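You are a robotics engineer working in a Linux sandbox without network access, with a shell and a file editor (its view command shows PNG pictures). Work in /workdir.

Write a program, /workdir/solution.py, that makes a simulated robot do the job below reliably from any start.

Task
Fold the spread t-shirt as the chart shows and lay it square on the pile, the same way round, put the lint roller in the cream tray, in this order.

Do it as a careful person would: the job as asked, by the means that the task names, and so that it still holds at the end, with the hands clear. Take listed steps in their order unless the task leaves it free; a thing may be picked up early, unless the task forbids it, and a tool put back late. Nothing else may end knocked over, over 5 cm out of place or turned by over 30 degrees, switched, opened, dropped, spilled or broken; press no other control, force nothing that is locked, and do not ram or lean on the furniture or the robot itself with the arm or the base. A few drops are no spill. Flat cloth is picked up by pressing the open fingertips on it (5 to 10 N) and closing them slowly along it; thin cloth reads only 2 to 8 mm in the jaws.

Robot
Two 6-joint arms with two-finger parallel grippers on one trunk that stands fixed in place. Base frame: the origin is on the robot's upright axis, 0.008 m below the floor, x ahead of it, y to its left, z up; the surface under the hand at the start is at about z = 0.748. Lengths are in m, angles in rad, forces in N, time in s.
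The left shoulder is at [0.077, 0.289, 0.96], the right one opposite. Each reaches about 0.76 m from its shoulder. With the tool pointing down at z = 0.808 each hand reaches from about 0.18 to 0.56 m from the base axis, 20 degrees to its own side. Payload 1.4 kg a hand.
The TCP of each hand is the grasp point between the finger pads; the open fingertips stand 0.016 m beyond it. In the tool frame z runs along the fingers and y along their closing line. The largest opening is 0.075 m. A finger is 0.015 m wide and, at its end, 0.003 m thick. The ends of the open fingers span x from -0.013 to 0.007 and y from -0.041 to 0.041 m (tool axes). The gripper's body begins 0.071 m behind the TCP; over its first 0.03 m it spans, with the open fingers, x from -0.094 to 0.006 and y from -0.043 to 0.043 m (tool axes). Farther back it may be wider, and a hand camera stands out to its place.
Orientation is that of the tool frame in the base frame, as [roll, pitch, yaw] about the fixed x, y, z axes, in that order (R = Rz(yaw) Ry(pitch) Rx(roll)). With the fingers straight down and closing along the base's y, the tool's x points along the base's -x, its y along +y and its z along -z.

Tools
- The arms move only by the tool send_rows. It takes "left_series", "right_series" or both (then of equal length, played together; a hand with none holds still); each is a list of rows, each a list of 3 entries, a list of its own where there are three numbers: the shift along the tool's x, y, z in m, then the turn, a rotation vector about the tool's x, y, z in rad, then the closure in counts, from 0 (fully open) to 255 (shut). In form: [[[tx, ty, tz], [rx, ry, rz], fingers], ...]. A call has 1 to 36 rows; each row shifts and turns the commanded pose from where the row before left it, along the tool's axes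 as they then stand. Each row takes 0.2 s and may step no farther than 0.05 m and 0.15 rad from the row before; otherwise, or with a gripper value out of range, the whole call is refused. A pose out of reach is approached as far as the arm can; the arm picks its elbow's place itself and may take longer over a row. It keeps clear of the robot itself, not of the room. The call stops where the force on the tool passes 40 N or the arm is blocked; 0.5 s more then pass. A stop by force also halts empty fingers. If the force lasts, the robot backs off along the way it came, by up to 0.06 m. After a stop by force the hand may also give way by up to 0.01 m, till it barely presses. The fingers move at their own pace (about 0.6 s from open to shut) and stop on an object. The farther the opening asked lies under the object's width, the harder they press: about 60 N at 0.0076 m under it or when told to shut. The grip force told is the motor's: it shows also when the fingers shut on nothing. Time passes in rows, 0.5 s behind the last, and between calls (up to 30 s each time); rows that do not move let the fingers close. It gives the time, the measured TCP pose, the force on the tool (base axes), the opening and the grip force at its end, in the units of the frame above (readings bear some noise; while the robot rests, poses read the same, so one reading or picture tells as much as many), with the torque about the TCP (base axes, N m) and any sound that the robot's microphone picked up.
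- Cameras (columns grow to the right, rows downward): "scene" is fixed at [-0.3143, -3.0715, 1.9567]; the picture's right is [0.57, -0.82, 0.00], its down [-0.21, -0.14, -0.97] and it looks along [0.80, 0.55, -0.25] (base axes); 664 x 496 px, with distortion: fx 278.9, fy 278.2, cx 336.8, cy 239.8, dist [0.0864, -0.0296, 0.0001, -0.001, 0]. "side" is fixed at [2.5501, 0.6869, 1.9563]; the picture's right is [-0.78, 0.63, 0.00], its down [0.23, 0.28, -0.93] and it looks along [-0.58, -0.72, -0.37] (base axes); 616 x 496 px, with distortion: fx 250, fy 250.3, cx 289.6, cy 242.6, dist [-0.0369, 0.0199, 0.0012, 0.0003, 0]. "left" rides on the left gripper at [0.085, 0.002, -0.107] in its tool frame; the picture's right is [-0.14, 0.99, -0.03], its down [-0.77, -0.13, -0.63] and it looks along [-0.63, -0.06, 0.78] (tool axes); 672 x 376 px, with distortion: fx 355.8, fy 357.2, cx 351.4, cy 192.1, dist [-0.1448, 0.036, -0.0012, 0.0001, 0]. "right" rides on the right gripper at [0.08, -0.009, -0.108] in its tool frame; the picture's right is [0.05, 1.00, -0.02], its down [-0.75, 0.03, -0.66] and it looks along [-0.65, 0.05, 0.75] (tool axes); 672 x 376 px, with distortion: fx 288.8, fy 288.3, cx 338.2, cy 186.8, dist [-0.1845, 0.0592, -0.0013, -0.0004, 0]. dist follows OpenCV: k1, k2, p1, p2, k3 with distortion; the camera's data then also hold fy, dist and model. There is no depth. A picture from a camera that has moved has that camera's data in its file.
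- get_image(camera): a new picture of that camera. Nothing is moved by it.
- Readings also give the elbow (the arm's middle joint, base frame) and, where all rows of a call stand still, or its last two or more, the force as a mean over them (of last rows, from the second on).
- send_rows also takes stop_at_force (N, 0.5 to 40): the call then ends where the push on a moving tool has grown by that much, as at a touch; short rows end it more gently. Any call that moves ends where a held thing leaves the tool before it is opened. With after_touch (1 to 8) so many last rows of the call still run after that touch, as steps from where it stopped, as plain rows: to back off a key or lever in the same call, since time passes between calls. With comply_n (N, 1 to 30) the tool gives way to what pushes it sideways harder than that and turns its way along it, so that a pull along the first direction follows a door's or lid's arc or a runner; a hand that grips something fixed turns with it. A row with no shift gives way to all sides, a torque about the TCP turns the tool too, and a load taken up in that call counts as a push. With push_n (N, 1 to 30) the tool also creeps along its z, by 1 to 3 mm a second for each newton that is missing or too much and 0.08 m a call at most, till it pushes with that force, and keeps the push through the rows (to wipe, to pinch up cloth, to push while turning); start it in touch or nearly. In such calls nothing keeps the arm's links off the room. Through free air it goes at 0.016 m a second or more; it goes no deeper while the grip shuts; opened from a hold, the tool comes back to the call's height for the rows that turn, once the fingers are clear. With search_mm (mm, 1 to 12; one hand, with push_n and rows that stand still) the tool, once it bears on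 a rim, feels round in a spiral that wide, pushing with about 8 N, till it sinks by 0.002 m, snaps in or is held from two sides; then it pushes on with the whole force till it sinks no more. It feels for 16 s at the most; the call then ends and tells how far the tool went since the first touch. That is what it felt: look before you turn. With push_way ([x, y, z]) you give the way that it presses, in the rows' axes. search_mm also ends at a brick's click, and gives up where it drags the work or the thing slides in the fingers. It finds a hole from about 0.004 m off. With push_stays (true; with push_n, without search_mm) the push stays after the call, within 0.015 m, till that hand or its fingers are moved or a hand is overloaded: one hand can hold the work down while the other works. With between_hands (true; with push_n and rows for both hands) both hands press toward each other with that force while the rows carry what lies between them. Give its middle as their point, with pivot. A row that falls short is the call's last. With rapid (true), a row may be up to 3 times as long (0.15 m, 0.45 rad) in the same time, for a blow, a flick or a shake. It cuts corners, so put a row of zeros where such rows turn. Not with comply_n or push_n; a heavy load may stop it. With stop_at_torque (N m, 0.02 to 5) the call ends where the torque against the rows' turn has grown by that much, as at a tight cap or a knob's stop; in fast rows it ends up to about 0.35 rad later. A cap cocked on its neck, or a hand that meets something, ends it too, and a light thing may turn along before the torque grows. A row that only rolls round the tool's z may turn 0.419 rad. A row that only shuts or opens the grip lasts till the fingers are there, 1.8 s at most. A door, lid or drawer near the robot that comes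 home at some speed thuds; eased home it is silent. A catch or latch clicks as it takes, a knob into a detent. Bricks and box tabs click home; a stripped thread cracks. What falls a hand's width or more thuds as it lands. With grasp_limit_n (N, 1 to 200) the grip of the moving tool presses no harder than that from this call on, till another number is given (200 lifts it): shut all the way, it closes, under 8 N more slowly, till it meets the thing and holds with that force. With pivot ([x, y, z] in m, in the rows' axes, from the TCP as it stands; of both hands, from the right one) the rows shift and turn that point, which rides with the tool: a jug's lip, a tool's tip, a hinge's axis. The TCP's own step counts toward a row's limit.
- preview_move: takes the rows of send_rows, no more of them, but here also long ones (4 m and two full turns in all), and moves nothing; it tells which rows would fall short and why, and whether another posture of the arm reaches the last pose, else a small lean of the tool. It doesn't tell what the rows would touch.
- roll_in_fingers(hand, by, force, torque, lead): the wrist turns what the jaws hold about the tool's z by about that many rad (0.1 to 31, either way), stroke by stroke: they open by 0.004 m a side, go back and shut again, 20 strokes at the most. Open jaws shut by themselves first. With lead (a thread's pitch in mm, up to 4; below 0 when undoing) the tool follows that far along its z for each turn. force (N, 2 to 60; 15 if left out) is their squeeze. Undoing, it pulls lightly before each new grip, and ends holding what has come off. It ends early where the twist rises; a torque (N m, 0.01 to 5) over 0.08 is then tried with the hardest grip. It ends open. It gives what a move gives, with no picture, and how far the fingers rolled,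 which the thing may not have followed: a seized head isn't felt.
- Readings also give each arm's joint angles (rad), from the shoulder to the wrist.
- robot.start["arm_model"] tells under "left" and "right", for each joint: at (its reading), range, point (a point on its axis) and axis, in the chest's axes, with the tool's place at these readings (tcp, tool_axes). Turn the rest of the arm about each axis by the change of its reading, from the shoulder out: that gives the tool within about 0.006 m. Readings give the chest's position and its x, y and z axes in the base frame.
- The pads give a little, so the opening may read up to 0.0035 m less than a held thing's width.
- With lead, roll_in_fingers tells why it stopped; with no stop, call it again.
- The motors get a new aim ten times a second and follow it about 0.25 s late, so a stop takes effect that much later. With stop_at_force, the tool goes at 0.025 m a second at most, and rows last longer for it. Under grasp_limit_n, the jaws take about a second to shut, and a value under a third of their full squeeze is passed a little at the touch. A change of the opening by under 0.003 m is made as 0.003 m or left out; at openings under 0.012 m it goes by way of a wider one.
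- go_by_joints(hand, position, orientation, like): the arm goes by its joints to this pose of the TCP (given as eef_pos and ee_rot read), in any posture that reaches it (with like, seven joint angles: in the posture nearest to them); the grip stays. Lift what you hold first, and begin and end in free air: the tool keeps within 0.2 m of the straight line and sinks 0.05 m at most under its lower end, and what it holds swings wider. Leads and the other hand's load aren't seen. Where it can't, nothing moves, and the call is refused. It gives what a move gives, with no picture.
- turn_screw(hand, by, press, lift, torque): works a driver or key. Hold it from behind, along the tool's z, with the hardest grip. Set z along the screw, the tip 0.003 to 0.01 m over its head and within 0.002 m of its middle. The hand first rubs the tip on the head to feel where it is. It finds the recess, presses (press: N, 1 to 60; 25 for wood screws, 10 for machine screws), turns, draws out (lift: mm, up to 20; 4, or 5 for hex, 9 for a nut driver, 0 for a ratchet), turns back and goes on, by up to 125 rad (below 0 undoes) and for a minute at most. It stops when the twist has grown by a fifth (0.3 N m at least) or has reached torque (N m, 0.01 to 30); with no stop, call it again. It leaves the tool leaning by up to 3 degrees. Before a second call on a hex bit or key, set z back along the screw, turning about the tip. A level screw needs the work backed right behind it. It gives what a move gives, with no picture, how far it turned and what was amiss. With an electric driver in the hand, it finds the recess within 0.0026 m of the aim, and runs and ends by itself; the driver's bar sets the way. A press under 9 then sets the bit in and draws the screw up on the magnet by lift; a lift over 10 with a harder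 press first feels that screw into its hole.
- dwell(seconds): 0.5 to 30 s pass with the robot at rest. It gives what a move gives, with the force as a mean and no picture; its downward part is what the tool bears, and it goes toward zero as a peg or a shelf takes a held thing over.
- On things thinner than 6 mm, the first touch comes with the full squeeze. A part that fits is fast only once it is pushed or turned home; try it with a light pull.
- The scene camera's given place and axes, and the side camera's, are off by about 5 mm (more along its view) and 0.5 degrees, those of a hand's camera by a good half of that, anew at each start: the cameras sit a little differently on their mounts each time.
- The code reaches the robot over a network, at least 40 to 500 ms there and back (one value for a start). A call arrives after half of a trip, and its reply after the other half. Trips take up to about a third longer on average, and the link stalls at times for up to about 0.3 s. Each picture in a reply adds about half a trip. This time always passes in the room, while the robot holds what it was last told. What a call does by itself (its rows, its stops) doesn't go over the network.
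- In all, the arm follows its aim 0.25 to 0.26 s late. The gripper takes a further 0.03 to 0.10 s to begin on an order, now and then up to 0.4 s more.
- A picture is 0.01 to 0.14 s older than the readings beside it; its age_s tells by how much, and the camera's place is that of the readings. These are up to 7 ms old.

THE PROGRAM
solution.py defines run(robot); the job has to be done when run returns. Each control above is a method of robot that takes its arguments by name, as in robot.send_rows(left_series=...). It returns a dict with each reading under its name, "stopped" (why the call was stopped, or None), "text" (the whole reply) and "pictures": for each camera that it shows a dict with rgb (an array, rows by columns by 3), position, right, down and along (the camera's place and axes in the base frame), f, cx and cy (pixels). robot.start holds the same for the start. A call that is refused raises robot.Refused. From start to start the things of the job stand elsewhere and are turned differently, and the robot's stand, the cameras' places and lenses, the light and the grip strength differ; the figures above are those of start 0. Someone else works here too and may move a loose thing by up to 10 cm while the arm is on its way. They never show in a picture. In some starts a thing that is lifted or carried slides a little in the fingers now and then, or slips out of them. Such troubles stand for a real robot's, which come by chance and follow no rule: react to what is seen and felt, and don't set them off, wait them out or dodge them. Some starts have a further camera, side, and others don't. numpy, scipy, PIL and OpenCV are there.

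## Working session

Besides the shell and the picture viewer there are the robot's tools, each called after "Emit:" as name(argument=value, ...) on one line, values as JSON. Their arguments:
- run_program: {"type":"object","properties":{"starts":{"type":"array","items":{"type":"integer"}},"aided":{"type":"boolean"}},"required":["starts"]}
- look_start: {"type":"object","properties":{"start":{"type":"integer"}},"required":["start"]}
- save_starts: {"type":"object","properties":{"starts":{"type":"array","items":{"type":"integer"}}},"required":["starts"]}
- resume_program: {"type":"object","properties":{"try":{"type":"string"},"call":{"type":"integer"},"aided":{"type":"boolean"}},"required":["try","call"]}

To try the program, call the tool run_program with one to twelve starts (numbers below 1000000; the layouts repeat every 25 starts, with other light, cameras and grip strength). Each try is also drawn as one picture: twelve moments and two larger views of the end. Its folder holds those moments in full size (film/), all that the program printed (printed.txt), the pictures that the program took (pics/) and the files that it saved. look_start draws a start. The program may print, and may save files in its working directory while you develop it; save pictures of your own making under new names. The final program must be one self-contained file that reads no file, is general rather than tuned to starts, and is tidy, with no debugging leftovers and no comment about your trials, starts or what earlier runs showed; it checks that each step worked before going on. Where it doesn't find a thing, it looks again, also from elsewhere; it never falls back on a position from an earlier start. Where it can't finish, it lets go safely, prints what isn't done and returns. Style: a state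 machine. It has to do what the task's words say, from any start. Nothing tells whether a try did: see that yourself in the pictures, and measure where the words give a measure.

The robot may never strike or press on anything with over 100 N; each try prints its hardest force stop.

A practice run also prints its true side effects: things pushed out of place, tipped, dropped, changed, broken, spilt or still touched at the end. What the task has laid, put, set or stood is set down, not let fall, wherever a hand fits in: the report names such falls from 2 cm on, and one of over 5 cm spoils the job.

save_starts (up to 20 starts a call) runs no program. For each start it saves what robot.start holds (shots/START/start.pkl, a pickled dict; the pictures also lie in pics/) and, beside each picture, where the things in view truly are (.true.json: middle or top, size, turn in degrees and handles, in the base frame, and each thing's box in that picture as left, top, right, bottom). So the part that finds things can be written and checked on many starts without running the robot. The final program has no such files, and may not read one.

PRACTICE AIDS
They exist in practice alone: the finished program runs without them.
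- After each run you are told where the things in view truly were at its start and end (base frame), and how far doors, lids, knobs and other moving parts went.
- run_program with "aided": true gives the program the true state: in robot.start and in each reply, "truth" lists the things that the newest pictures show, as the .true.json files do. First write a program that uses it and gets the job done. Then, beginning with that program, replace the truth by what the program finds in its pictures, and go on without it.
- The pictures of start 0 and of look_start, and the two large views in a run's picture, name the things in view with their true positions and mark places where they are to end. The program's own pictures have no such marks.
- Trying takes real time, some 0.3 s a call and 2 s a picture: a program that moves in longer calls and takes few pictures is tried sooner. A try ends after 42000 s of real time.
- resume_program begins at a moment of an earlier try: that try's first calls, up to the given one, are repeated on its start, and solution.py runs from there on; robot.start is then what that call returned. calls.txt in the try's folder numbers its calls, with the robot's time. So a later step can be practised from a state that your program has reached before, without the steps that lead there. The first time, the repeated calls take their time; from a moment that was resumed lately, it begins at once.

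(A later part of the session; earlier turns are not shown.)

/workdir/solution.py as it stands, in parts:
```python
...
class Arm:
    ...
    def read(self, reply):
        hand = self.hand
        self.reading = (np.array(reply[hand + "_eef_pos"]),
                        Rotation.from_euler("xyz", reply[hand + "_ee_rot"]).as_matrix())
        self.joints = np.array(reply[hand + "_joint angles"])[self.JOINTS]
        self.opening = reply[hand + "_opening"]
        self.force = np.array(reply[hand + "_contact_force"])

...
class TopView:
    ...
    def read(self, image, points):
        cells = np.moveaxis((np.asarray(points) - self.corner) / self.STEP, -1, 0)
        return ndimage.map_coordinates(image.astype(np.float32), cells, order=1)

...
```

```bash
cd /workdir && sed -n 521,980p solution.py
```

```text
    return plain


def motif(view):
    """The pixels of the orange glass that is printed on the shirts' chest."""
    red, green, blue = cv2.split(view.rgb.astype(np.float32))
    return (view.painted(folded) > 0) & (red > 1.2 * green) & (red > 1.6 * blue)


def scarlet(view):
    """The pixels of the lint roller's red handle."""
    red, green, blue = cv2.split(cv2.GaussianBlur(view.rgb.astype(np.float32), (0, 0), 0.8))
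    plain = (red > 1.8 * green + 5) & (red > 1.55 * blue) & (view.painted(cloth) == 0)
    return cv2.morphologyEx(plain.astype(np.uint8), cv2.MORPH_CLOSE, disc(3))


def ridge(view):
    """The pixels of thin bright lines, such as the tray's rim."""
    grey = np.log(cv2.GaussianBlur(view.rgb.min(2).astype(np.float32), (0, 0), 0.9) + 20)
    lettering = cv2.dilate(cv2.morphologyEx(grey, cv2.MORPH_BLACKHAT, disc(3)), disc(7)) > 0.3
    by_cloth = cv2.dilate(view.painted(cloth), disc(5)) > 0
    bright = grey > np.percentile(grey[view.clear], 97) - 0.45
    return (cv2.morphologyEx(grey, cv2.MORPH_TOPHAT, disc(4)) > 0.032) & bright & ~lettering & ~by_cloth


def disc(radius):
    return cv2.getStructuringElement(cv2.MORPH_ELLIPSE, (2 * radius + 1, 2 * radius + 1))


# Half a t-shirt from hem corner to neck: distance from the hem and from the middle.
HEM_CORNER, ARMPIT, CUFF_END, SLEEVE_TIP, SHOULDER, NECK = PATTERN = np.array(
    [(0.0, 0.1665), (0.252, 0.1665), (0.248, 0.204), (0.336, 0.256), (0.402, 0.138), (0.437, 0.057)])
PACKET = (0.228, 0.19)
TRAY = np.array([0.252, 0.088])
ROLLER = (0.18, 0.04)


def mirrored(half):
    """A counter-clockwise outline from its left half."""
    half = np.array(half)
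    return np.r_[half * (1, -1), half[::-1]]


def shirt_outline(scale=1.0):
    """A flat t-shirt, in the frame of its hem's middle."""
    return scale * mirrored([*PATTERN, NECK - (0.008, 0.027)])


def half_folded_outline(at_hem, at_collar):
    """The shirt with its left side folded in at these distances from its middle."""
    ahead, left = shirt_outline().T
    return np.c_[ahead, np.minimum(left, at_hem + (at_collar - at_hem) * ahead / NECK[0])]


def strip_outline(at_hem, at_collar, length):
    """The shirt with both sides folded in to these widths."""
    return mirrored([(0.0, at_hem / 2), (length - 0.018, at_collar / 2), (length, 0.055), (length - 0.008, 0.03)])


def packet_outline(length, width):
    """A folded shirt, about its middle."""
    return mirrored([(0.0, width / 2 - 0.025), (0.015, width / 2 - 0.004), (length - 0.022, width / 2),
                     (length, 0.05)]) - (length / 2, 0)


def handle_outline(scale=1.0):
    """The lint roller's handle, about the middle of the flange between it and the roll."""
    return scale * mirrored([(-0.084, 0.008), (-0.04, 0.0105), (-0.005, 0.009), (-0.004, 0.02), (0.004, 0.02)])


def tray_outline(length, width):
    """The tray's rim, about its middle."""
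    return mirrored([(-length / 2, width / 2 - 0.007), (0.007 - length / 2, width / 2),
                     (length / 2 - 0.007, width / 2), (length / 2, width / 2 - 0.007)])


class TopView:
    """Where pictures show something on one level around a point, as seen from above.

    `share` is the part of the pictures that has to agree; a high one cuts a thick thing's sides away.
    """
    STEP = 0.002
    REACHES = (0.035, 0.025, 0.018, 0.012)    # how far each round of a fit looks for edges

    def __init__(self, views, centre, reach, paint=cloth, share=0.5):
        size = (int(2 * reach / self.STEP) + 1,) * 2
        self.corner, self.z = np.asarray(centre[:2]) - reach, centre[2]
        self.grid = self.corner + self.STEP * np.indices(size).transpose(1, 2, 0)
        points = np.dstack([self.grid, np.full(size, centre[2])])
        votes, weights = np.zeros(size), np.zeros(size)
        for view in views:
            values, visible = view.sample(view.painted(paint), points)
            weight = visible * ((view.p[2] - centre[2]) / np.linalg.norm(points - view.p, axis=2)) ** 5
            votes += weight * values
            weights += weight
        self.seen = weights > 0.004
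        self.votes = votes / np.maximum(weights, 1e-9)
        self.value = np.clip(0.5 + (self.votes - share) / (2 * min(share, 1 - share)), 0, 1)
        self.mask = self.seen & (self.value > 0.5)

    def within(self, corners, margin):
        """The cells in or near a polygon."""
        cells = np.zeros(self.mask.shape, np.uint8)
        cv2.fillPoly(cells, [np.rint((corners - self.corner) / self.STEP).astype(np.int32)[:, ::-1].copy()], 1)
        return cv2.dilate(cells, disc(int(margin / self.STEP))) > 0

    def joined(self, corners):
        """The cells of all patches that reach into a polygon."""
        return ndimage.binary_propagation(self.mask & self.within(corners, 0.0), mask=self.mask)

    def surplus(self, corners, margin):
        """The area that sticks out of a polygon by more than a margin."""
        return (self.joined(corners) & ~self.within(corners, margin)).sum() * self.STEP ** 2

    def confirms(self, corners):
        """The share of a polygon's visible outline that has an edge close by."""
        inside = self.within(corners, 0.0)
        outline = inside & ~ndimage.binary_erosion(inside) & ndimage.binary_erosion(self.seen, disc(3))
        edge = self.mask & ndimage.binary_dilation(self.seen & ~self.mask)
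        return (1 + ndimage.binary_dilation(edge, disc(5))[outline].sum()) / (1 + outline.sum())

    def read(self, image, points):
        cells = np.moveaxis((np.asarray(points) - self.corner) / self.STEP, -1, 0)
        return ndimage.map_coordinates(image.astype(np.float32), cells, order=1)

    def edges(self, points, normals, reach):
        """How far along each outward normal the nearest edge lies; nan where there is none."""
        steps = np.arange(-reach, reach + 1e-9, 0.001)
        rays = points[:, None] + steps[:, None] * normals[:, None]
        inside, seen = self.read(self.value, rays) > 0.5, self.read(self.seen, rays) > 0.999
        crossing = inside[:, :-1] & ~inside[:, 1:] & seen[:, :-1] & seen[:, 1:]
        nearest = np.where(crossing, np.abs(steps[:-1]), np.inf).argmin(1)
        return np.where(crossing.any(1), steps[nearest] + 0.0005, np.nan)

    def edge_near(self, point, normal, reach=0.025):
        """A point moved along a normal onto the edge that is seen there."""
        points = point + np.linspace(-0.012, 0.012, 7)[:, None] * left_of(normal)
        offsets = self.edges(points, np.tile(normal, (7, 1)), reach)
        return point + normal * (np.nanmedian(offsets) if np.isfinite(offsets).sum() > 2 else 0.0)

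    def search(self, outline, headings):
        """The frame in which an outline covers most of what is seen, with nothing around it."""
        grid, cell = self.grid[::3, ::3], 3 * self.STEP
        pictures = [picture[::3, ::3].astype(np.float32) for picture in self.evidence()]
        half = int(np.linalg.norm(outline, axis=1).max() / cell) + 6
        found = []
        for heading in headings:
            inside = np.zeros((2 * half + 1, 2 * half + 1), np.uint8)
            corners = np.rint(Frame((0, 0), heading).at(*outline.T) / cell).astype(np.int32) + half
            cv2.fillPoly(inside, [corners[:, ::-1].copy()], 1)
            score = sum(cv2.filter2D(picture, -1, stencil, borderType=cv2.BORDER_CONSTANT)
                        for picture, stencil in zip(pictures, self.stencils(inside)))
            best = np.unravel_index(score.argmax(), score.shape)
            found.append((score[best], Frame(grid[best], heading)))
        return max(found, key=lambda f: f[0])[1]

    def evidence(self):
        return self.mask, self.seen & ~self.mask

    def stencils(self, inside):
        """What each kind of evidence counts for, in and around an outline."""
        return 2.0 * inside - cv2.dilate(inside, disc(4)), -1.0 * inside

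    def fit(self, shape, sizes, frame, part=lambda ahead, left: True):
        """Draw a shape onto the edges near it. Gives its frame and sizes, and the share of it that fits."""
        corners = shape(*sizes)
        lengths = np.linalg.norm(np.roll(corners, -1, 0) - corners, axis=1)
        starts = np.r_[0, lengths.cumsum()]
        spots = np.interp(np.arange(0.003, starts[-1], 0.006), starts, np.arange(len(starts)))
        side, along = spots.astype(int), spots[:, None] % 1

        def rim(values):
            corners = Frame(values[:2], values[2]).at(*shape(*values[3:]).T)
            run = (np.roll(corners, -1, 0) - corners)[side]
            return corners[side] + along * run, run[:, ::-1] * (1, -1) / (np.linalg.norm(run, axis=1)[:, None] + 1e-9)

        values = first = np.r_[frame.origin, frame.heading, sizes]
        wanted = part(*frame.of(rim(values)[0]).T) & np.ones(len(side), bool)
        for reach in self.REACHES:
            points, normals = rim(values)
            offsets = self.edges(points, normals, reach)
            met = np.isfinite(offsets) & wanted
            goals = points + offsets[:, None] * normals
            values = least_squares(lambda v: np.r_[((rim(v)[0] - goals) * normals).sum(1)[met], 0.05 * (v - first)],
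                                   values, loss="soft_l1", f_scale=0.003).x
        visible = wanted & (self.read(self.seen, points) > 0.999)
        return Frame(values[:2], values[2]), values[3:], met.sum() / max(visible.sum(), 0.6 * wanted.sum())

    def find(self, shape, sizes, heading, spread):
        """Like fit, for a shape that lies anywhere in view at about that heading."""
        return self.fit(shape, sizes, self.search(shape(*sizes), heading + np.arange(-spread, spread + 0.01, 0.08)))


class RimView(TopView):
    """A top view in which a thing shows as a line with nothing beside it."""
    REACHES = (0.015, 0.012, 0.008, 0.005)

    def evidence(self):
        """Lines count for less toward the border."""
        outward = np.linspace(-1, 1, len(self.grid)) ** 2
        return [cv2.dilate(self.seen * self.value, disc(2)) * (1 - 0.4 * np.add.outer(outward, outward))]

    def stencils(self, inside):
        line = inside - cv2.erode(inside, disc(1))
        within, around = cv2.erode(inside, disc(3)), cv2.dilate(inside, disc(7)) - cv2.dilate(inside, disc(2))
        return [line / line.sum() - 0.3 * within / within.sum() - around / around.sum()]


class Thing(Frame):
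    """Something that has been found: its frame, length and width, height, and the share of its outline that shows."""

    def __init__(self, frame, sizes, z, share):
        super().__init__(frame.origin, frame.heading)
        self.sizes, self.z, self.share = np.array(sizes), z, share


def in_focus(views, near, reach, paint, levels):
    """The top view of the level on which the pictures agree best."""
    return max((TopView(views, at_height(near, z), reach, paint) for z in levels),
               key=lambda top: (top.votes ** 3).sum() / (top.votes.sum() + 1))


def find_pile(views, table, near, reach):
    """The top shirt of the pile, which is the only cloth that stands high above the table."""
    high = TopView(views, at_height(near, table + 0.05), reach, folded, 0.8)
    middle = high.search(0.11 * np.array([way(a) for a in np.arange(0, 6.2, 0.4)]), [0.0]).origin
    printed = in_focus(views, middle, 0.11, motif, table + np.arange(0.03, 0.12, 0.004))
    if printed.mask.sum() < 150:
        raise NotFound("no print shows on top of the pile")
    to_collar = heading_of(middle - np.median(printed.grid[printed.mask], 0))
    top = TopView(views, at_height(middle, printed.z - 0.01), 0.2, folded, 0.8)
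    frame, sizes, share = top.find(packet_outline, PACKET, to_collar, 0.56)
    if share < 0.6:
        raise NotFound("the pile's outline isn't clear")
    return Thing(frame, sizes, printed.z, share)


def find_handle(views, centre, reach, longest=0.125):
    """The middle of the lint roller, and the way from its handle to its roll."""
    top = TopView(views, centre, reach, scarlet, 0.3)
    frame, (scale,), share = top.find(handle_outline, [1.0], 0.0, np.pi)
    ahead, left = frame.of(top.grid[top.joined(frame.at(*handle_outline(scale).T))]).T
    if share < 0.6 or len(ahead) < 150 or not 0.05 < np.ptp(ahead) < longest or np.ptp(left) > 0.065:
        raise NotFound("the lint roller isn't to be seen")
    if np.ptp(left[ahead < ahead.min() + 0.015]) > np.ptp(left[ahead > ahead.max() - 0.015]):
        frame = frame.moved(ahead.min() + 0.005, turn=np.pi)
    return Thing(frame, ROLLER, centre[2], share)


def find_roller(views, table, near, reach):
    """The lint roller, also where it lies on something."""
    near = find_handle(views, at_height(near, table + 0.02), reach).at(-0.04)
    z = in_focus(views, near, 0.07, scarlet, table + np.arange(0.012, 0.06, 0.004)).z
    return find_handle(views, at_height(near, max(table + 0.016, z - 0.01)), 0.12)


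def handle_shift(views, roller):
    """How far beside its known place the lint roller's handle shows from close by."""
    seen = find_handle(views, at_height(roller.origin, roller.z), 0.2, longest=0.16)
    aside = roller.of(seen.at(-0.045))[1]
    if norm(seen.origin - roller.origin) > 0.04 or abs(aside) > 0.012 or seen.ahead @ roller.ahead < 0.98:
        raise NotFound("the lint roller has been moved")
    return at_height(aside * roller.left, 0.0)


def find_tray(views, table, near, reach):
    """The middle of the tray, and the way along it."""
    top = RimView(views, at_height(near, table + 0.031), reach, ridge, 0.3)
    fits = [top.find(tray_outline, scale * TRAY, QUARTER, QUARTER) for scale in (0.9, 0.97, 1.04)]
    frame, sizes, share = max(fits, key=lambda fit: fit[2])
    if share < 0.4 or (np.abs(sizes - TRAY) > (0.035, 0.025)).any():
        raise NotFound("the tray isn't to be seen")
    return Thing(frame, sizes, top.z, share)


# ---------------------------------------------------------------- moving

class Pose:
    """The fingertips' place, the hand's heading and lean, the opening, and the force to bear down with.

    Heading and lean give way where the arm needs it; with `level`, only so that both fingertips stay level.
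    """

    def __init__(self, tip, heading, lean=(0.0, 0.0), gap=0.0, press=0.0, level=0.0):
        self.tip, self.heading, self.lean = np.array(tip, float), heading, np.array(lean, float)
        self.gap, self.press, self.level = gap, press, level

    @classmethod
    def of(cls, tip, R, gap):
        lean = np.arccos(np.clip(-R[2, 2], -1, 1)) * unit(R[:2, 2])
        roll = tool_axes(0.0, lean).T @ R
        return cls(tip, np.arctan2(roll[0, 1], roll[0, 0]), lean, gap)

    @property
    def R(self):
        return tool_axes(self.heading, self.lean)

    def but(self, shift=(0.0, 0.0, 0.0), **changes):
        return Pose(**{**vars(self), "tip": self.tip + shift, **changes})

    def above(self, z):
        return self.but(max(z - self.tip[2], 0.0) * UP, press=0.0, level=0.0)

    def toward(self, goal, share):
        return Pose(**{name: value + share * (getattr(goal, name) - value) for name, value in vars(self).items()})

    def riding(self, frame, moved):
        """This pose carried along as a frame moves."""
        turn = Frame((0, 0), moved.heading - frame.heading)
        return self.but(tip=at_height(moved.at(*frame.of(self.tip)), self.tip[2]),
                        heading=self.heading + turn.heading, lean=turn.at(*self.lean))


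def viewpoint(tip, heading, lean=(0, 0), side=1.0):
    """An open hand's pose from degrees; side -1 mirrors it."""
    return Pose(np.multiply(tip, (1, side, 1)), side * np.radians(heading), np.radians(lean) * (1, side), WIDEST)


def closure(pose):
    return int(round(255 * np.clip(1 - pose.gap / WIDEST, 0, 1)))


FREE_AIR = 0.125    # the fingertips' least height over the table on their way
ARM_GAP = 0.032
READY = {hand: viewpoint((0.3, 0.32, 0.98), 0, side=side) for hand, side in SIDE.items()}


class Rig:
    """Both arms, driven by true fingertip poses."""

    def __init__(self, robot):
        self.robot = robot
        self.arms = {hand: Arm(robot.start, hand) for hand in HANDS}
        self.table = 0.0
        self.take_goals()

    def take_goals(self):
        """Take the present aims as the poses from which the next move starts."""
        self.goal = {hand: Pose.of(*arm.tip_pose(arm.aim_joints), arm.gap) for hand, arm in self.arms.items()}

    def tip(self, hand):
        arm = self.arms[hand]
        return arm.tip_pose(arm.joints)[0]

    def pointing(self, hand):
        arm = self.arms[hand]
        return arm.tip_pose(arm.joints)[1][:, 2]

    def lag(self, hand):
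        """How far the fingertips rest short of their aim, on the level."""
        arm = self.arms[hand]
        return at_height(np.clip(arm.tip_pose(arm.aim_joints)[0] - self.tip(hand), -0.01, 0.01), 0.0)

    def look(self, poses):
        """A picture from each of these hands' poses."""
        self.travel(poses, rest=2)
        return [self.picture(hand) for hand in poses]

    def picture(self, hand):
        return View(self.robot.get_image(camera=hand)["pictures"][hand], self.arms[hand], self.arms[OTHER[hand]])

    def move(self, routes, **pace):
        self.send(self.plan(routes, **pace))

    def travel(self, poses, speed=0.25, rest=0):
        """Go through free air, by the first way on which the arms keep clear."""
        rise = {hand: self.goal[hand].above(self.table + FREE_AIR) for hand in poses}
        over = {hand: pose.above(self.table + FREE_AIR) for hand, pose in poses.items()}
        aside = {hand: READY[hand].but(gap=pose.gap) for hand, pose in poses.items()}
        detours = [[]] + [[{**rise, hand: over[hand]}] for hand in poses] + [[aside]]
        detours += [[aside, {**aside, hand: over[hand]}] for hand in poses]
        self.send(first_that_works(
            lambda detour: self.plan({hand: [stage[hand] for stage in [rise, *detour, over, poses]] for hand in poses},
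                                     speed=speed, spin=1.2, rest=rest, tolerance=0.02), detours))

    def plan(self, routes, speed=0.15, spin=0.6, jaws=0.12, rest=0, tolerance=0.006):
        """Poses and motor angles, row by row, through each hand's list of poses with the hands in step."""
        routes = {hand: [route] if isinstance(route, Pose) else route for hand, route in routes.items()}
        steps = [{hand: self.goal[hand] for hand in routes}]
        for k in range(max(map(len, routes.values()))):
            legs = {hand: (steps[-1][hand], route[min(k, len(route) - 1)]) for hand, route in routes.items()}
            seconds = max(max(norm(b.tip - a.tip) / speed, abs(b.gap - a.gap) / jaws, abs(b.press - a.press) / 15,
                              norm([b.heading - a.heading, *(b.lean - a.lean)]) / spin) for a, b in legs.values())
            count = int(np.ceil(seconds / ROW_TIME - 1e-3))
            steps += [{hand: a.toward(b, (i + 1) / count) for hand, (a, b) in legs.items()} for i in range(count)]
        for margin in (0.0, 0.01, 0.02, 0.035):
            joints, plan = {hand: arm.aim_joints for hand, arm in self.arms.items()}, []
            for step in steps[1:]:
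                joints = self.solve(step, joints, tolerance + margin, margin)
                plan.append({hand: (pose, joints[hand]) for hand, pose in step.items()})
            if not plan or self.allowed(plan):
                break
        return plan + plan[-1:] * rest

    def allowed(self, plan):
        """Whether the robot's own guard lets the arms come as near to its body and each other as a plan has it."""
        series = {}
        for hand in plan[0]:
            arm, fingers = self.arms[hand], closure(plan[-1][hand][0])
            aims = [arm.aim] + [arm.chain(step[hand][1])[:2] for step in plan[::-1 - len(plan) // 36][::-1]]
            series[hand + "_series"] = [[(R0.T @ (p - p0)).tolist(), rotvec(R0.T @ R).tolist(), fingers]
                                        for (p0, R0), (p, R) in zip(aims, aims[1:])]
        return "would meet" not in self.robot.preview_move(**series)["text"]

    def solve(self, poses, joints, tolerance, margin=0.0, point=(0.0, 0.0, TIP)):
        """Motor angles near these for the poses, with the arms clear of the trunk, the table and each other."""
        bodies = {hand: Body(self.arms[hand], q) for hand, q in joints.items()}
        low, high = np.hstack([(self.arms[hand].low, self.arms[hand].high) for hand in poses])
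        q, pace, last = np.hstack([joints[hand] for hand in poses]), 1.0, 0.0
        for _ in range(60):
            terms = [({hand: slopes}, misses) for hand, pose in poses.items() for slopes, misses in
                     [*bodies[hand].wishes(pose, point), *bodies[hand].hindrances(self.table, margin)]]
            if len(bodies) == 2:
                left, right = bodies["left"], bodies["right"]
                i, j, depths, apart = left.overlaps(left.balls, Body.BEYOND_ELBOW, right.balls, right.balls,
                                                    Body.RADII + ARM_GAP + margin)
                terms.append(({"left": left.slopes(i, apart), "right": right.slopes(j, -apart)}, depths))
            J = np.block([[slopes.get(hand, np.zeros((len(misses), 6))) for hand in poses] for slopes, misses in terms])
            miss = np.hstack([misses for _, misses in terms])
            step = lsq_linear(100 * np.r_[J, 0.005 * np.eye(len(q))], 100 * np.r_[miss, np.zeros(len(q))],
                              (np.maximum(low - q, -0.2), np.minimum(high - q, 0.2)), method="bvls").x
            pace = 0.6 * pace if np.sum(step * last) < 0 else min(1.0, 1.1 * pace)
            last = pace * step
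            if np.abs(last).max() < 5e-4:
                break
            q = q + last
            bodies.update({hand: Body(self.arms[hand], part) for hand, part in zip(poses, q.reshape(-1, 6))})
        short = max(norm(poses[hand].tip - bodies[hand].p - bodies[hand].R @ point) for hand in poses)
        if short > tolerance or np.abs(miss).max() > 0.035:
            raise Unreachable(f"the arms can't get to {[np.round(pose.tip, 2).tolist() for pose in poses.values()]}")
        return {hand: body.q for hand, body in bodies.items()}

    def send(self, plan):
        """Play a plan. A step in which the robot's own guard holds an arm back a little is passed over."""
        while plan:
            rows, steps = [], []
            for k, step in enumerate(plan):
                rows += self.rows_to(step)
                steps += [k] * (len(rows) - len(steps))
                if len(rows) > 30:
                    break
            plan = plan[steps[self.call(rows) - 1] + 1:]

    def rows_to(self, step):
        """Aim at a step of a plan; give the rows that lead there."""
        legs = {}
        for hand, (pose, joints) in step.items():
            arm = self.arms[hand]
            (p0, R0), arm.aim = arm.aim, arm.chain(arm.pressing(joints, pose.press))[:2]
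            arm.aim_joints, arm.gap, self.goal[hand] = joints, pose.gap, pose
            legs[hand] = (R0, arm.aim[0] - p0, rotvec(R0.T @ arm.aim[1]), closure(pose))
        parts = 1 + int(max(max(norm(shift) / 0.049, norm(turn) / 0.148) for _, shift, turn, _ in legs.values()))
        return [{hand: [np.round((R0 @ rot(turn * i / parts)).T @ shift / parts, 7).tolist(),
                        np.round(turn / parts, 7).tolist(), fingers]
                 for hand, (R0, shift, turn, fingers) in legs.items()} for i in range(parts)]

    def shut(self, hands, force):
        """Close the jaws slowly till they hold with that force."""
        for hand in hands:
            self.arms[hand].gap, self.goal[hand] = 0.0, self.goal[hand].but(gap=0.0)
```

```bash
cd /workdir && sed -n 981,1483p solution.py
```

```text
        self.call([{hand: [[0, 0, 0], [0, 0, 0], 255] for hand in hands}], grasp_limit_n=force)

    def call(self, rows, **options):
        """Send rows; give the number of those that were played."""
        hands = list(rows[0])
        reply = self.robot.send_rows(**{hand + "_series": [row[hand] for row in rows] for hand in hands}, **options)
        for arm in self.arms.values():
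            arm.read(reply)
        stop, held_back = reply["stopped"], re.search(r"out of reach.*?row (\d+).*?short by ([\d.]+) m", reply["text"])
        if not stop and not held_back:
            return len(rows)
        for hand in hands:
            if not stop:    # how far the aim was cut back isn't told, so it is set to where the hand stands
                with suppress(self.robot.Refused):
                    self.robot.go_by_joints(hand=hand, position=reply[hand + "_eef_pos"],
                                            orientation=reply[hand + "_ee_rot"], like=reply[hand + "_joint angles"])
            self.arms[hand].halt()
        self.take_goals()
        if stop or float(held_back[2]) > 0.035:
            raise (Slip if "left the tool" in str(stop) else Blocked)(stop or held_back[0])
        return int(held_back[1])


# ---------------------------------------------------------------- handling cloth

IN_SIGHT = (-0.1, 0.0, 0.235)   # the middle of what a hand's camera sees past the fingers, in the tool's axes
THINNEST = 0.0013       # the least opening at which the jaws have a safe hold of cloth
BOTH_LAYERS = 0.00255   # the least opening on a pleat of the shirt's front and back
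HALF_SHUT = 0.031


def looking_at(rig, hand, target, heading):
    """A pose from which the hand's camera sees a point from as steeply above as the arm allows."""
    arm = rig.arms[hand]
    start = np.array([heading_of(target[:2] - arm.foot) * np.sign(arm.axes[0, 2]), 0.5, 1.5, 1.0, QUARTER, 0.0])
    joints = rig.solve({hand: Pose(target, heading, -0.2 * way(heading))}, {hand: start}, 0.02, point=IN_SIGHT)
    return Pose.of(*arm.tip_pose(joints[hand]), WIDEST)


def set_down(rig, poses):
    """Bring open fingertips over their places; give the poses that make up for where the soft arms rest."""
    rig.travel({hand: pose.but(0.04 * UP) for hand, pose in poses.items()}, rest=1)
    return {hand: pose.but(rig.lag(hand)) for hand, pose in poses.items()}


def bear_down(rig, poses, force):
    rig.move({hand: [pose, pose.but(press=force)] for hand, pose in poses.items()}, speed=0.05, tolerance=0.01)


def grip(rig, hands, least, most=0.02, force=CLOTH_GRIP):
    """Shut the jaws; let go again unless each has caught something of the right thickness."""
    rig.shut(hands, force)
    for hand in hands:
        if not least <= rig.arms[hand].opening <= most:
            let_go(rig, hands, 0.06)
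            raise Missed(f"the {hand} hand hasn't got a proper hold")


def pinch(rig, hand, pose):
    """Gather both layers of the flat shirt between the open fingertips, opening them wider if that fails."""
    for gap in (pose.gap, pose.gap + 0.008):
        with suppress(Missed):
            bear_down(rig, set_down(rig, {hand: pose.but(gap=gap)}), 10.0)
            return grip(rig, [hand], BOTH_LAYERS)
    bear_down(rig, set_down(rig, {hand: pose.but(gap=pose.gap + 0.016)}), 10.0)
    return grip(rig, [hand], THINNEST)


def take_edge(rig, poses, inward, step=0.0, least=THINNEST):
    """Scoop an edge up against the finger that stands on it at each pose's tip, `step` higher than the other one.

    Gives the poses in which the edge is held.
    """
    def astride(hand, pose, gap):
        closing = left_of(way(pose.heading))
        closing *= np.sign(closing @ inward[hand])
        return pose.but(at_height(-closing * gap / 2, step / 2), gap=gap, lean=pose.lean + closing * step / gap)

    wide = {hand: astride(hand, pose, pose.gap) for hand, pose in poses.items()}
    down = set_down(rig, wide)
    bear_down(rig, down, 9.0)
    rig.move({hand: astride(hand, pose, HALF_SHUT).but(down[hand].tip - wide[hand].tip, press=9.0)
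              for hand, pose in poses.items()}, jaws=0.05, tolerance=0.01)
    grip(rig, poses, least)
    return {hand: pose.but(tip=at_height(rig.tip(hand), pose.tip[2]), gap=0.0) for hand, pose in poses.items()}


def slide(rig, hands, start, goal):
    """Move what lies under these hands from one frame to another."""
    frames = [start.toward(goal, share) for share in np.linspace(0.1, 1, 10)]
    rig.move({hand: [rig.goal[hand].riding(start, frame) for frame in frames] for hand in hands},
             speed=0.11, tolerance=0.01)


def carry(rig, *legs, speed):
    """Move held cloth along these routes, pausing after each. If it slips early on, take it back to where it lay."""
    done = []
    for routes in legs:
        plan = rig.plan(routes, speed=speed, rest=1, tolerance=0.01)
        try:
            rig.send(plan)
        except Slip:
            away = [sum(norm(pose.tip - rig.tip(hand)) for hand, (pose, _) in step.items()) for step in plan]
            at = int(np.argmin(away))
            late = routes is legs[-1] and len(done) + at > len(plan) / 2
            rig.send(plan[at:] if late else (done + plan[:at + 1])[::-1])
            return
        done += plan


def let_go(rig, hands, gap):
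    """Open the jaws, draw the fingers back, and twist them out of any cloth that has caught on them."""
    opened = {hand: rig.goal[hand].but(gap=gap, press=0.0, level=0.0) for hand in hands}
    rig.move(opened, tolerance=0.03)
    back = {hand: pose.but(-0.035 * rig.pointing(hand)) for hand, pose in opened.items()}
    rig.move({hand: [pose.but(rise * UP, heading=pose.heading + twist)
                     for rise, twist in ((0.0, 0.0), (0.003, 0.28), (0.006, -0.28), (0.03, 0.0))]
              for hand, pose in back.items()}, speed=0.1, spin=0.75, tolerance=0.03)


def turning_over(held, end, rise):
    """Poses that swing a held edge over to its end pose like a page."""
    return [held.toward(end, share).but(tip=held.toward(end, (1 - np.cos(np.pi * share)) / 2).tip
                                        + (rise * np.sin(np.pi * share) + 0.008 * (1 - share)) * UP)
            for share in np.linspace(0, 1, 11)]


def abreast(frame, width, z, lean=0.0, gap=0.0):
    """Both hands' poses on either side of a frame, as they hold the corners of an edge of that width."""
    return {hand: Pose(at_height(frame.at(0.0, side * (width / 2 - 0.028)), z), frame.heading - QUARTER,
                       lean * frame.ahead - side * 0.43 * frame.left, gap, level=float(gap > 0))
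            for hand, side in SIDE.items()}


def by_hand(stages):
    """Each hand's route from a list of poses for both."""
    return {hand: [stage[hand] for stage in stages] for hand in stages[0]}


def beside(pile, roller):
    """The lint roller's frame, moved away from the pile till no part of it reaches over that."""
    while (np.abs(pile.of(roller.at(np.linspace(-0.09, 0.1, 9)))) < pile.sizes / 2 + 0.04).all(1).any():
        roller = Frame(roller.origin + 0.004 * unit(roller.origin - pile.origin), roller.heading)
    return roller


# ---------------------------------------------------------------- the job

# Fingertip place, heading and lean (degrees) of the left hand; the right one mirrors them.
LOOK_ROUND = [{hand: viewpoint(*pose, side) for hand, side in SIDE.items()} for pose in [
    ((0.25, 0.22, 1.00), 0, (0, 0)), ((0.20, 0.20, 0.94), 20, (-15, 0)),
    ((0.30, 0.16, 0.94), 50, (10, -18)), ((0.42, 0.20, 0.97), 0, (2, 0)),
    ((0.46, 0.17, 0.89), -15, (25, -10)), ((0.44, 0.38, 0.92), -85, (15, 10)),
    ((0.30, 0.44, 0.98), -50, (0, 0)), ((0.24, 0.30, 0.98), -35, (15, 15))]]
STRETCHED = {"left": viewpoint((0.62, 0.34, 0.89), 90, (30, 0)), "right": viewpoint((0.56, 0.04, 0.89), 75, (28, 15))}

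# The side folds' distance from the shirt's middle. It is less at the hem, so that the hem stays hidden.
AT_HEM, AT_COLLAR = 0.09, 0.103
BEND = 0.004        # the cloth that a side fold takes up
HEM_SHORT = 0.027   # how far short of the collar's tips the hem is laid
HEM_GRIP, SHOULDER_GRIP = np.array([(0.018, -AT_HEM - BEND), (0.402, -AT_COLLAR - BEND)])
HANDLE_GRIP = -0.025
# The hem's way to the collar: the share of it that is gone, the height, and the share of the hand's turn.
HEM_PATH = [(0.0, 0.008, 0.0), (0.02, 0.022, 0.3), (0.08, 0.03, 0.7), (0.16, 0.032, 1.0), (0.3, 0.042, 1.0),
            (0.5, 0.08, 1.0), (0.75, 0.115, 1.0), (0.98, 0.11, 1.0), (1.04, 0.06, 1.0), (1.0, 0.03, 1.0)]

# The shirt's shape after each fold, and the state that goes on from there.
SHAPES = [(shirt_outline, [1.0], "draw_in"),
          (half_folded_outline, (AT_HEM, AT_COLLAR), "fold_far_side"),
          (strip_outline, (2 * AT_HEM, 2 * AT_COLLAR, NECK[0]), "fold_hem"),
          (packet_outline, PACKET, "swing_round")]


class Job:
    """The states of the job. Each does one step and names the next state."""

    def __init__(self, robot):
        self.rig = Rig(robot)
        self.visits = Counter()
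        self.open_tasks = ["fold the t-shirt and lay it square on the pile", "put the lint roller in the tray"]
        self.folds = 0
        self.table = self.near = self.overview = self.top = self.sizes = None
        self.shirt = self.pile = self.roller = self.tray = None

    def on_table(self, xy, height=0.0):
        return at_height(xy, self.table + height)

    def standing(self, xy, heading, gap):
        """The pose with both open fingertips on the table."""
        return Pose(self.on_table(xy), heading, gap=gap, level=1.0)

    def folded_end(self):
        """The middle between the places at which the packet is held, facing away from its collar."""
        return self.shirt.moved(0.045 - self.sizes[0] / 2, turn=-np.pi)

    def look_round(self, stages=LOOK_ROUND):
        self.overview = [view for stage in stages for view in self.rig.look(stage)]
        return self.overview

    def look_at(self, *stages, height=0.0):
        """Pictures of places on the table; a stage gives a place and a heading for one hand or both."""
        views = []
        for stage in stages:
            views += self.rig.look({hand: looking_at(self.rig, hand, self.on_table(xy, height), heading)
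                                    for hand, (xy, heading) in stage.items()})
        return views

    def look_along_shirt(self):
        collar, hem = self.shirt.at(0.35, -0.04), self.shirt.at(0.04, -0.04)
        return self.look_at(*[{"left": (collar, heading), "right": (hem, heading)}
                              for heading in (0.0, QUARTER)[::(-1) ** (self.folds + 1)]])

    def locate(self, finder, last, headings, height):
        """Look closely where a thing was last seen. If it isn't there, look all round for it first."""
        def closely(near):
            near = near or finder(self.overview, self.table, (0.46, -0.34), 0.36)
            views = self.look_at(*[{"right": (near.origin, heading)} for heading in headings], height=height)
            thing = finder(views, self.table, near.origin, 0.24)
            if thing.share < 0.62:
                raise NotFound("the outline of what was looked for isn't clear")
            return thing

        try:
            return closely(last)
        except NotFound:
            self.look_round()
            return closely(None)

    def loose_cloth(self, views, centre):
        """The top view of the cloth on the table, without the pile."""
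        top = TopView(views, self.on_table(centre, 0.003), 0.42)
        top.mask &= ~top.within(self.pile.at(*packet_outline(*self.pile.sizes).T), 0.06)
        return top

    def recognise(self, views, centre, heading, spread, uncovered=0.002):
        """Find the shirt in the most folded shape that covers all but a small area; give the state for that shape."""
        self.top = top = self.loose_cloth(views, centre)
        for folds in range(self.folds, -1, -1):
            shape, sizes, state = SHAPES[folds]
            frame, sizes, share = top.find(shape, sizes, heading, spread if folds else np.pi)
            if share > 0.55 and top.surplus(frame.at(*shape(*sizes).T), 0.025) < uncovered:
                self.folds, self.shirt, self.sizes = folds, Frame(frame.origin, wrap(frame.heading)), sizes
                return state
        raise NotFound("the shirt doesn't lie in any shape of the chart")

    # ------------------------------------------------------------ the t-shirt

    def survey(self):
        """Look round with both hands, and learn from the pictures where the hands and the table truly are."""
        rig = self.rig
        views = self.look_round([*LOOK_ROUND[:4], STRETCHED, *LOOK_ROUND[4:]])
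        points = calibrate(rig.arms, views)
        flat = points[(np.abs(points - (0.5, 0.2, 0.75)) < (0.25, 0.25, 0.1)).all(1)]
        flat = flat[np.abs(flat[:, 2] - np.median(flat[:, 2])) < 0.008]
        self.table = rig.table = level(rig.arms, views, points, flat)[1] - 0.004
        rig.take_goals()
        self.pile = find_pile(views, self.table, (0.4, -0.3), 0.32)
        state = self.recognise(views, (0.52, 0.22), 0.0, np.pi)
        corners = np.r_[self.shirt.at(*shirt_outline().T), self.pile.at(*packet_outline(*self.pile.sizes).T)]
        self.near = np.clip(corners[:, 0].min() - 0.035, 0.265, 0.32)
        return state

    def inspect(self):
        """See how far the shirt has come to be folded, and go on from there."""
        try:
            return self.recognise(self.look_along_shirt(), self.shirt.at(0.22), self.shirt.heading, 0.24)
        except (NotFound, Unreachable):
            return self.recognise(self.look_round(), (0.48, 0.22), self.shirt.heading, 0.8, 0.008)

    def draw_in(self):
        """Pinch the hem on one side's fold line, and slide the shirt till that side's shoulder is within reach."""
        rig, shirt = self.rig, self.shirt
        rig.travel({"left": READY["left"]})
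        pinch(rig, "right", self.standing(shirt.at(*HEM_GRIP), shirt.heading, 0.047))
        steadying = set_down(rig, {"left": self.standing(shirt.at(0.25, 0.1), shirt.heading, 0.05)})["left"]
        poses = {"left": steadying.but(press=4.0), "right": rig.goal["right"].above(self.table + 0.008)}
        rig.move({"left": [poses["left"].but(press=0.0), poses["left"]], "right": poses["right"]}, speed=0.06)
        self.shirt = Frame((self.near + 0.01, 0.08), np.radians(30)).moved(*-HEM_GRIP)
        slide(rig, HANDS, shirt, self.shirt)
        let_go(rig, ["left"], 0.05)
        return "turn_face_down"

    def turn_face_down(self):
        """Lift the shirt along that fold line and lay it face down, that side and its sleeve folded in."""
        rig = self.rig
        views = self.look_at({"left": (self.shirt.at(0.39, -0.05), self.shirt.heading)})
        top = TopView(views, self.on_table(self.shirt.at(0.3), 0.003), 0.32)
        shirt, _, share = top.fit(shirt_outline, [1.0], self.shirt, lambda ahead, left: ahead > 0.24)
        if share < 0.7 or norm(shirt.of(rig.tip("right")) - HEM_GRIP) > 0.04 or rig.arms["right"].opening < THINNEST:
            raise NotFound("the shirt hasn't followed the hands")
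        edge = top.edge_near(shirt.at(*SHOULDER_GRIP + (0.017, 0)), shirt.ahead, 0.012)
        pinch(rig, "left", self.standing(edge - 0.017 * shirt.ahead, shirt.heading, 0.04))

        held = {hand: pose.above(self.table + 0.012) for hand, pose in rig.goal.items()}
        span = rig.tip("left")[:2] - rig.tip("right")[:2]
        first, last = heading_of(span), QUARTER + heading_of(SHOULDER_GRIP - HEM_GRIP)

        def line(corner, heading):
            tips = {"right": corner, "left": corner + at_height(way(heading), 0) * norm(span)}
            return {hand: Pose(tips[hand], heading) for hand in HANDS}

        def out(distance, height):
            return self.on_table((min(self.near + distance, 0.59), 0.035), height)

        start, slant = held["right"].tip, 1.35
        stages = [held] + [line(start + (out(0.18, 0.375) - start) * (*[ease(1.3 * s - 0.3)] * 2, min(1, 1.4 * s)),
                                first + (slant - first) * ease(1.15 * s - 0.1)) for s in np.linspace(0.1, 1, 10)]
        stages += [line(out(distance, 0.375), slant) for distance in (0.25, 0.32)]
        laying = [(0.3, 0.265), (0.19, 0.155), (0.09, 0.06), (0.05, 0.025), (0.01, 0.015)]
        carry(rig, by_hand(stages), by_hand([line(out(*place), last) for place in laying]), speed=0.145)
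        let_go(rig, HANDS, 0.04)
        self.folds, self.shirt = 1, Frame(out(0.0, 0.0), QUARTER).moved(-HEM_GRIP[0], -AT_HEM)
        return "inspect"

    def fold_far_side(self):
        """Fold the other side and its sleeve in, by the hem's corner and the cuff."""
        rig, top, shirt, (at_hem, at_collar) = self.rig, self.top, self.shirt, self.sizes
        cuff = [shirt.at(*corner * (1, -1)) for corner in (SLEEVE_TIP, CUFF_END)]
        inward = {"left": left_of(unit(cuff[0] - cuff[1])), "right": shirt.left}
        hem = top.edge_near(shirt.at(0.0, 0.025 - HEM_CORNER[1]), -shirt.ahead)
        edges = {"left": cuff[0] + 0.02 * unit(cuff[1] - cuff[0]),
                 "right": hem + 0.018 * shirt.ahead - 0.025 * shirt.left}
        spots = {hand: top.edge_near(edges[hand], -inward[hand]) + 0.03 * inward[hand] for hand in HANDS}
        hands = [hand for hand in HANDS if top.read(top.mask | ~top.seen, [spots[hand]])[0] > 0.5] or HANDS
        held = take_edge(rig, {hand: self.standing(spots[hand], heading_of(-left_of(inward[hand])), 0.048)
                               for hand in hands}, inward, 0.001)
        crease = (shirt.at(0.0, (at_hem - 3 * AT_HEM) / 2), shirt.at(NECK[0], (at_collar - 3 * AT_COLLAR) / 2 - BEND))
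        ends = {hand: Pose(self.on_table(reflected(spots[hand], *crease), 0.02), QUARTER + turn, 0.8 * way(turn))
                for hand, turn in (("left", 0.3), ("right", 0.0))}
        carry(rig, {hand: turning_over(held[hand], ends[hand], 0.38 * norm(ends[hand].tip - held[hand].tip))
                    for hand in hands}, speed=0.12)
        let_go(rig, hands, 0.025)
        self.folds = 2
        return "inspect"

    def fold_hem(self):
        """Bring the hem up to the collar."""
        rig, strip, length = self.rig, self.shirt, self.sizes[2]
        depth, aside, heading = 0.028, 0.008, strip.heading - QUARTER
        spot = self.top.edge_near(strip.at(0.0, aside), -strip.ahead, 0.012) + depth * strip.ahead
        rig.travel({"right": READY["right"]})
        held = take_edge(rig, {"left": self.standing(spot, heading, 0.046)}, {"left": strip.ahead}, 0.001)
        end = Pose(self.on_table(strip.at(length - HEM_SHORT - depth, aside), 0.03), heading, -0.9 * strip.ahead)
        route = [held["left"].toward(end, turned).but(tip=self.on_table(held["left"].toward(end, gone).tip, height))
                 for gone, height, turned in HEM_PATH]
        carry(rig, {"left": route}, speed=0.13)
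        let_go(rig, ["left"], 0.03)
        self.folds = 3
        return "inspect"

    def swing_round(self):
        """Slide the packet round under the left hand till both hands can take it."""
        rig, lying = self.rig, self.shirt
        self.shirt = Frame((self.near + 0.12, 0.11), np.radians(195))
        heading = np.radians(30) + lying.heading - self.shirt.heading
        bear_down(rig, set_down(rig, {"left": self.standing(lying.origin, heading, 0.07).but(0.004 * UP)}), 4.0)
        slide(rig, ["left"], lying, self.shirt)
        let_go(rig, ["left"], 0.07)
        return "take_packet"

    def take_packet(self):
        """Take the packet by both corners of its folded end."""
        rig, middle = self.rig, self.shirt.origin
        rig.travel(READY)
        self.pile = self.locate(find_pile, self.pile, (1.2, 0.0, -1.2), 0.06)
        rig.travel({"right": READY["right"]})
        views = self.look_at(*[{"left": (middle + (dx, 0), heading)}
                               for dx, heading in ((0.04, 1.2), (-0.02, -0.2), (0.04, -QUARTER))])
        top = TopView(views, self.on_table(middle, 0.012), 0.2, folded, 0.8)
        packet, sizes, share = top.find(packet_outline, PACKET, self.shirt.heading, 0.64)
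        if share < 0.55 or abs(sizes[0] - PACKET[0]) > 0.05:
            return "inspect"
        astray = norm(packet.origin - middle) > 0.05 or abs(packet.heading - self.shirt.heading) > 0.35
        self.shirt, self.sizes = packet, sizes
        if astray:
            return "swing_round"
        take_edge(rig, abreast(self.folded_end(), sizes[1], self.table, gap=0.072), dict.fromkeys(HANDS, packet.ahead),
                  0.005, 0.0035)
        return "stack"

    def stack(self):
        """Lift the packet, and lay it on the pile with its other face up."""
        rig, pile, end, (length, width) = self.rig, self.pile, self.folded_end(), self.sizes
        over = pile.moved(0.123, -0.003)
        # Near the trunk the hands have to stay upright, and the end that they hold comes down farther back.
        stroke = length / 2 + np.interp(pile.origin[0], (0.32, 0.37), (0.09, 0.101))
        lifting = [abreast(end.moved(-back), width, self.table + height) for back, height in
                   [(0.0, 0.02), (0.015, 0.09), (0.06, 0.17), (0.08, 0.28)]]
        lifting += [abreast(end.moved(-0.08).toward(over, share), width, pile.z + 0.225) for share in (0.33, 0.67, 1.0)]
        laying = [abreast(over.moved(-back), width, pile.z + height, lean) for back, height, lean in
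                  [(0.0, 0.19, 0.0), (0.05, 0.14, 0.2), (0.125, 0.085, 0.5), (stroke - 0.038, 0.05, 0.7),
                   (stroke, 0.022, 0.8)]]
        carry(rig, by_hand(lifting), by_hand(laying), speed=0.11)
        let_go(rig, HANDS, 0.025)
        return "pat_smooth"

    def pat_smooth(self):
        """Pat the shirt down on the pile."""
        rig, pile = self.rig, self.pile
        rig.travel(READY)
        for spot in [(0.055, 0.04), (0.055, -0.04), (-0.005, -0.04), (-0.005, 0.04), (-0.07, 0.04), (-0.07, -0.04)]:
            pose = Pose(at_height(pile.at(*spot), pile.z + 0.005), pile.heading, gap=0.04)
            rig.travel({"right": pose.but(0.05 * UP)})
            rig.move({"right": [pose, pose.but(press=3.0), pose, pose.but(0.05 * UP)]}, speed=0.06, tolerance=0.02)
        return "check_stack"

    def check_stack(self):
        """See that the shirt has left the table, and that it lies square on the pile."""
        views = self.look_at({"left": (self.shirt.origin, 0.0)})
        if self.loose_cloth(views, self.shirt.origin).mask.sum() * TopView.STEP ** 2 > 0.02:
            return "inspect"
        self.rig.travel(READY)
        before, now = self.pile, self.locate(find_pile, self.pile, (-1.2, 0.0, 1.2), 0.08)
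        off = np.abs(before.of(now.at(*packet_outline(*now.sizes).T)) - packet_outline(*before.sizes)).max()
        print(f"The shirt lies on the pile, within {1000 * off:.0f} mm of its edges.")
        if off < 0.025:
            self.open_tasks.pop(0)
        return "check_roller"

    # ------------------------------------------------------------ the lint roller

    def check_roller(self):
        """Find the tray and the lint roller, and see whether both of its ends lie within the rim."""
        self.tray = self.locate(find_tray, self.tray, (1.2, 0.0, -1.2), 0.05)
        self.roller = self.locate(find_roller, self.roller, (-1.2, 0.0, 1.0), 0.04)
        if (np.abs(self.tray.of(self.roller.at(np.array([-0.085, 0.09])))) > TRAY / 2 - 0.005).any():
            return "take_roller"
        print("The lint roller lies in the tray.")
        self.open_tasks.pop()
        return None

    def take_roller(self):
        """Take the lint roller by its handle."""
        rig, roller = self.rig, self.roller
        outward = heading_of(roller.origin - rig.arms["right"].foot)
        heading = outward + wrap(2 * (roller.heading - outward)) / 2
        pose = self.standing(roller.at(HANDLE_GRIP), heading, 0.042)
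        pose = pose.but((roller.z - 0.013 - self.table) * UP, lean=0.3 * way(heading))
        views = rig.look({"right": pose.but(at_height(-0.06 * way(heading), 0.11))})
        if self.visits["take_roller"] < 3:
            pose = pose.but(handle_shift(views, roller))
        rig.move({"right": pose.but(0.035 * UP)}, speed=0.1, rest=1)
        rig.move({"right": pose.but(rig.lag("right"))}, speed=0.03)
        grip(rig, ["right"], 0.009, 0.028, 30.0)
        return "lay_roller"

    def lay_roller(self):
        """Carry the lint roller low round the pile, and set it down along the tray."""
        rig, roller, tray, pile = self.rig, self.roller, self.tray, self.pile
        held = rig.goal["right"].but(tip=self.on_table(roller.at(HANDLE_GRIP), 0.005), level=0.0)
        outward = heading_of(tray.origin - rig.arms["right"].foot)
        handy = outward + 0.56 * np.sign(left_of(way(outward)) @ (pile.origin - tray.origin))
        goal = Frame(tray.origin, roller.heading + handy + wrap(2 * (tray.heading - handy)) / 2 - held.heading)
        frames = [roller, *[beside(pile, roller.toward(goal, share)) for share in np.linspace(0.1, 0.9, 9)], goal]
        route = [held.riding(roller, frame).but(0.049 * UP) for frame in frames]
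        rig.move({"right": route}, speed=0.12, rest=2, tolerance=0.01)
        if rig.arms["right"].opening < 0.009:
            raise Slip("the lint roller has left the fingers")
        rim = RimView([rig.picture("right")], at_height(tray.origin, tray.z), 0.16, ridge)
        if self.visits["lay_roller"] < 3 and rim.confirms(tray.at(*tray_outline(*tray.sizes).T)) < 0.5 * tray.share:
            rig.move({"right": route[::-1]}, speed=0.12, tolerance=0.01)
            raise NotFound("the tray has been moved")
        rig.move({"right": route[-1].but(rig.lag("right") - 0.043 * UP)}, speed=0.05, tolerance=0.01)
        let_go(rig, ["right"], 0.034)
        self.roller = goal
        return "check_roller"

    def put_down(self):
        """Lower whatever the hands still hold onto what lies under it, and let go."""
        rig, pile = self.rig, self.pile
        poses = {hand: rig.goal[hand] for hand, arm in rig.arms.items() if arm.gap == 0 and arm.opening > 0.0005}
        for hand, pose in poses.items():
            ground = pile.z + 0.01 if (np.abs(pile.of(pose.tip)) < pile.sizes / 2 + 0.02).all() else self.table
            poses[hand] = pose.but(tip=at_height(pose.tip, ground + 0.012), press=0.0)
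        if poses:
            with suppress(Trouble):
                rig.move(poses, speed=0.06, tolerance=0.03)
            let_go(rig, poses, 0.04)


# Each state, and the state that follows when it fails.
FALLBACK = {"survey": "survey", "inspect": "inspect", "draw_in": "inspect", "turn_face_down": "inspect",
            "fold_far_side": "inspect", "fold_hem": "inspect", "swing_round": "inspect", "take_packet": "take_packet",
            "stack": "take_packet", "pat_smooth": "check_stack", "check_stack": "check_stack",
            "check_roller": "check_roller", "take_roller": "check_roller", "lay_roller": "check_roller"}
MOST_VISITS = {**dict.fromkeys(FALLBACK, 5), "inspect": 12, "check_roller": 8}


def run(robot):
    job, state = Job(robot), "survey"
    while state and job.visits[state] < MOST_VISITS[state]:
        job.visits[state] += 1
        try:
            state = getattr(job, state)()
        except (Trouble, robot.Refused) as problem:
            print(f"{state}: {problem}")
            with suppress(Trouble, robot.Refused):
                job.put_down()
            state = FALLBACK[state]
    with suppress(Trouble, robot.Refused):
        job.rig.travel(READY)
    for task in job.open_tasks:
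        print("Not done:", task)
```

```bash
cd /workdir && cat dev/release.py dev/build.sh; ls src; head -30 src/a_base.py; grep -l '^"""' old/*.py | tail -3
```

```text
import glob,ast,re
parts=[open(f).read().strip('\n') for f in sorted(glob.glob('/workdir/src/*.py'))]
text='\n\n\n'.join(parts)+'\n'
open('/workdir/solution.py','w').write(text)
tree=ast.parse(text)
names=set()
for n in ast.walk(tree):
    if isinstance(n,(ast.FunctionDef,ast.ClassDef)): names.add(n.name)
    if isinstance(n,ast.Name) and isinstance(n.ctx,ast.Store): names.add(n.id)
    if isinstance(n,ast.Attribute) and isinstance(n.ctx,ast.Store): names.add(n.attr)
    if isinstance(n,ast.alias): names.add(n.asname or n.name)
print('used once:',[n for n in sorted(names) if len(re.findall(r'\b'+n+r'\b',text))<2])
L=text.split('\n')
print(len(L),'lines; long:',[(i+1,len(l)) for i,l in enumerate(L) if len(l)>120])
#!/bin/bash
cd /workdir; cat src/*.py dev/harness.py "$@" > solution.py; python3 -m py_compile solution.py; date
a_base.py
b_arm.py
c_view.py
d_top.py
e_rig.py
f_grip.py
g_job.py
import re
from collections import Counter
from contextlib import suppress

import cv2
import numpy as np
from scipy import ndimage
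from scipy.linalg import block_diag
from scipy.optimize import least_squares, lsq_linear
from scipy.spatial.transform import Rotation

HANDS = ("left", "right")
SIDE = {"left": 1.0, "right": -1.0}
OTHER = {"left": "right", "right": "left"}
UP = np.array([0.0, 0.0, 1.0])
TOOL_DOWN = np.diag([-1.0, 1.0, -1.0])
TIP = 0.016         # the fingertips' distance beyond the TCP
WIDEST = 0.075      # the largest opening
ROW_TIME = 0.2
CLOTH_GRIP = 80.0
QUARTER = np.pi / 2


class Trouble(Exception):
    """A step that cannot be completed."""


class Unreachable(Trouble):
    """A move that the arms can't make; nothing has moved."""
```

```bash
cd /workdir && python3 - <<'E'
p='src/a_base.py'; s=open(p).read()
s='''"""Fold the spread t-shirt as the chart shows, lay it on the pile, and put the lint roller in the tray.

The job is a state machine; `Job` holds its states, and `run` steps through them:

    survey -> draw_in -> turn_face_down -> fold_far_side -> fold_hem -> swing_round -> take_packet
    -> stack -> pat_smooth -> check_stack -> check_roller -> take_roller -> lay_roller -> check_roller

After each fold, `inspect` looks at the shirt's shape and chooses the fold that comes next.
All things are found in the hand cameras' pictures. Lengths are in m and angles in rad, in the base frame.
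"""
'''+s
open(p,'w').write(s)
p='src/g_job.py'; s=open(p).read()
a="        except (Trouble, robot.Refused) as problem:\n"
assert s.count(a)==1
s=s.replace(a,"        except (Trouble, robot.Refused, ValueError) as problem:     # a fit with no data raises ValueError\n")
open(p,'w').write(s)
E
python3 dev/release.py && python3 -m py_compile solution.py && diff old/solution_053.py solution.py; cp solution.py old/solution_055.py; cp -r src old/src14; df -h /workdir | tail -1
```

```text
used once: ['ARMPIT', 'SHOULDER']
1494 lines; long: []
0a1,10
> """Fold the spread t-shirt as the chart shows, lay it on the pile, and put the lint roller in the tray.
> 
> The job is a state machine; `Job` holds its states, and `run` steps through them:
> 
>     survey -> draw_in -> turn_face_down -> fold_far_side -> fold_hem -> swing_round -> take_packet
>     -> stack -> pat_smooth -> check_stack -> check_roller -> take_roller -> lay_roller -> check_roller
> 
> After each fold, `inspect` looks at the shirt's shape and chooses the fold that comes next.
> All things are found in the hand cameras' pictures. Lengths are in m and angles in rad, in the base frame.
> """
1475c1485
<         except (Trouble, robot.Refused) as problem:
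---
>         except (Trouble, robot.Refused, ValueError) as problem:     # a fit with no data raises ValueError
/dev/vda        252G   23G   59G  29% /
```

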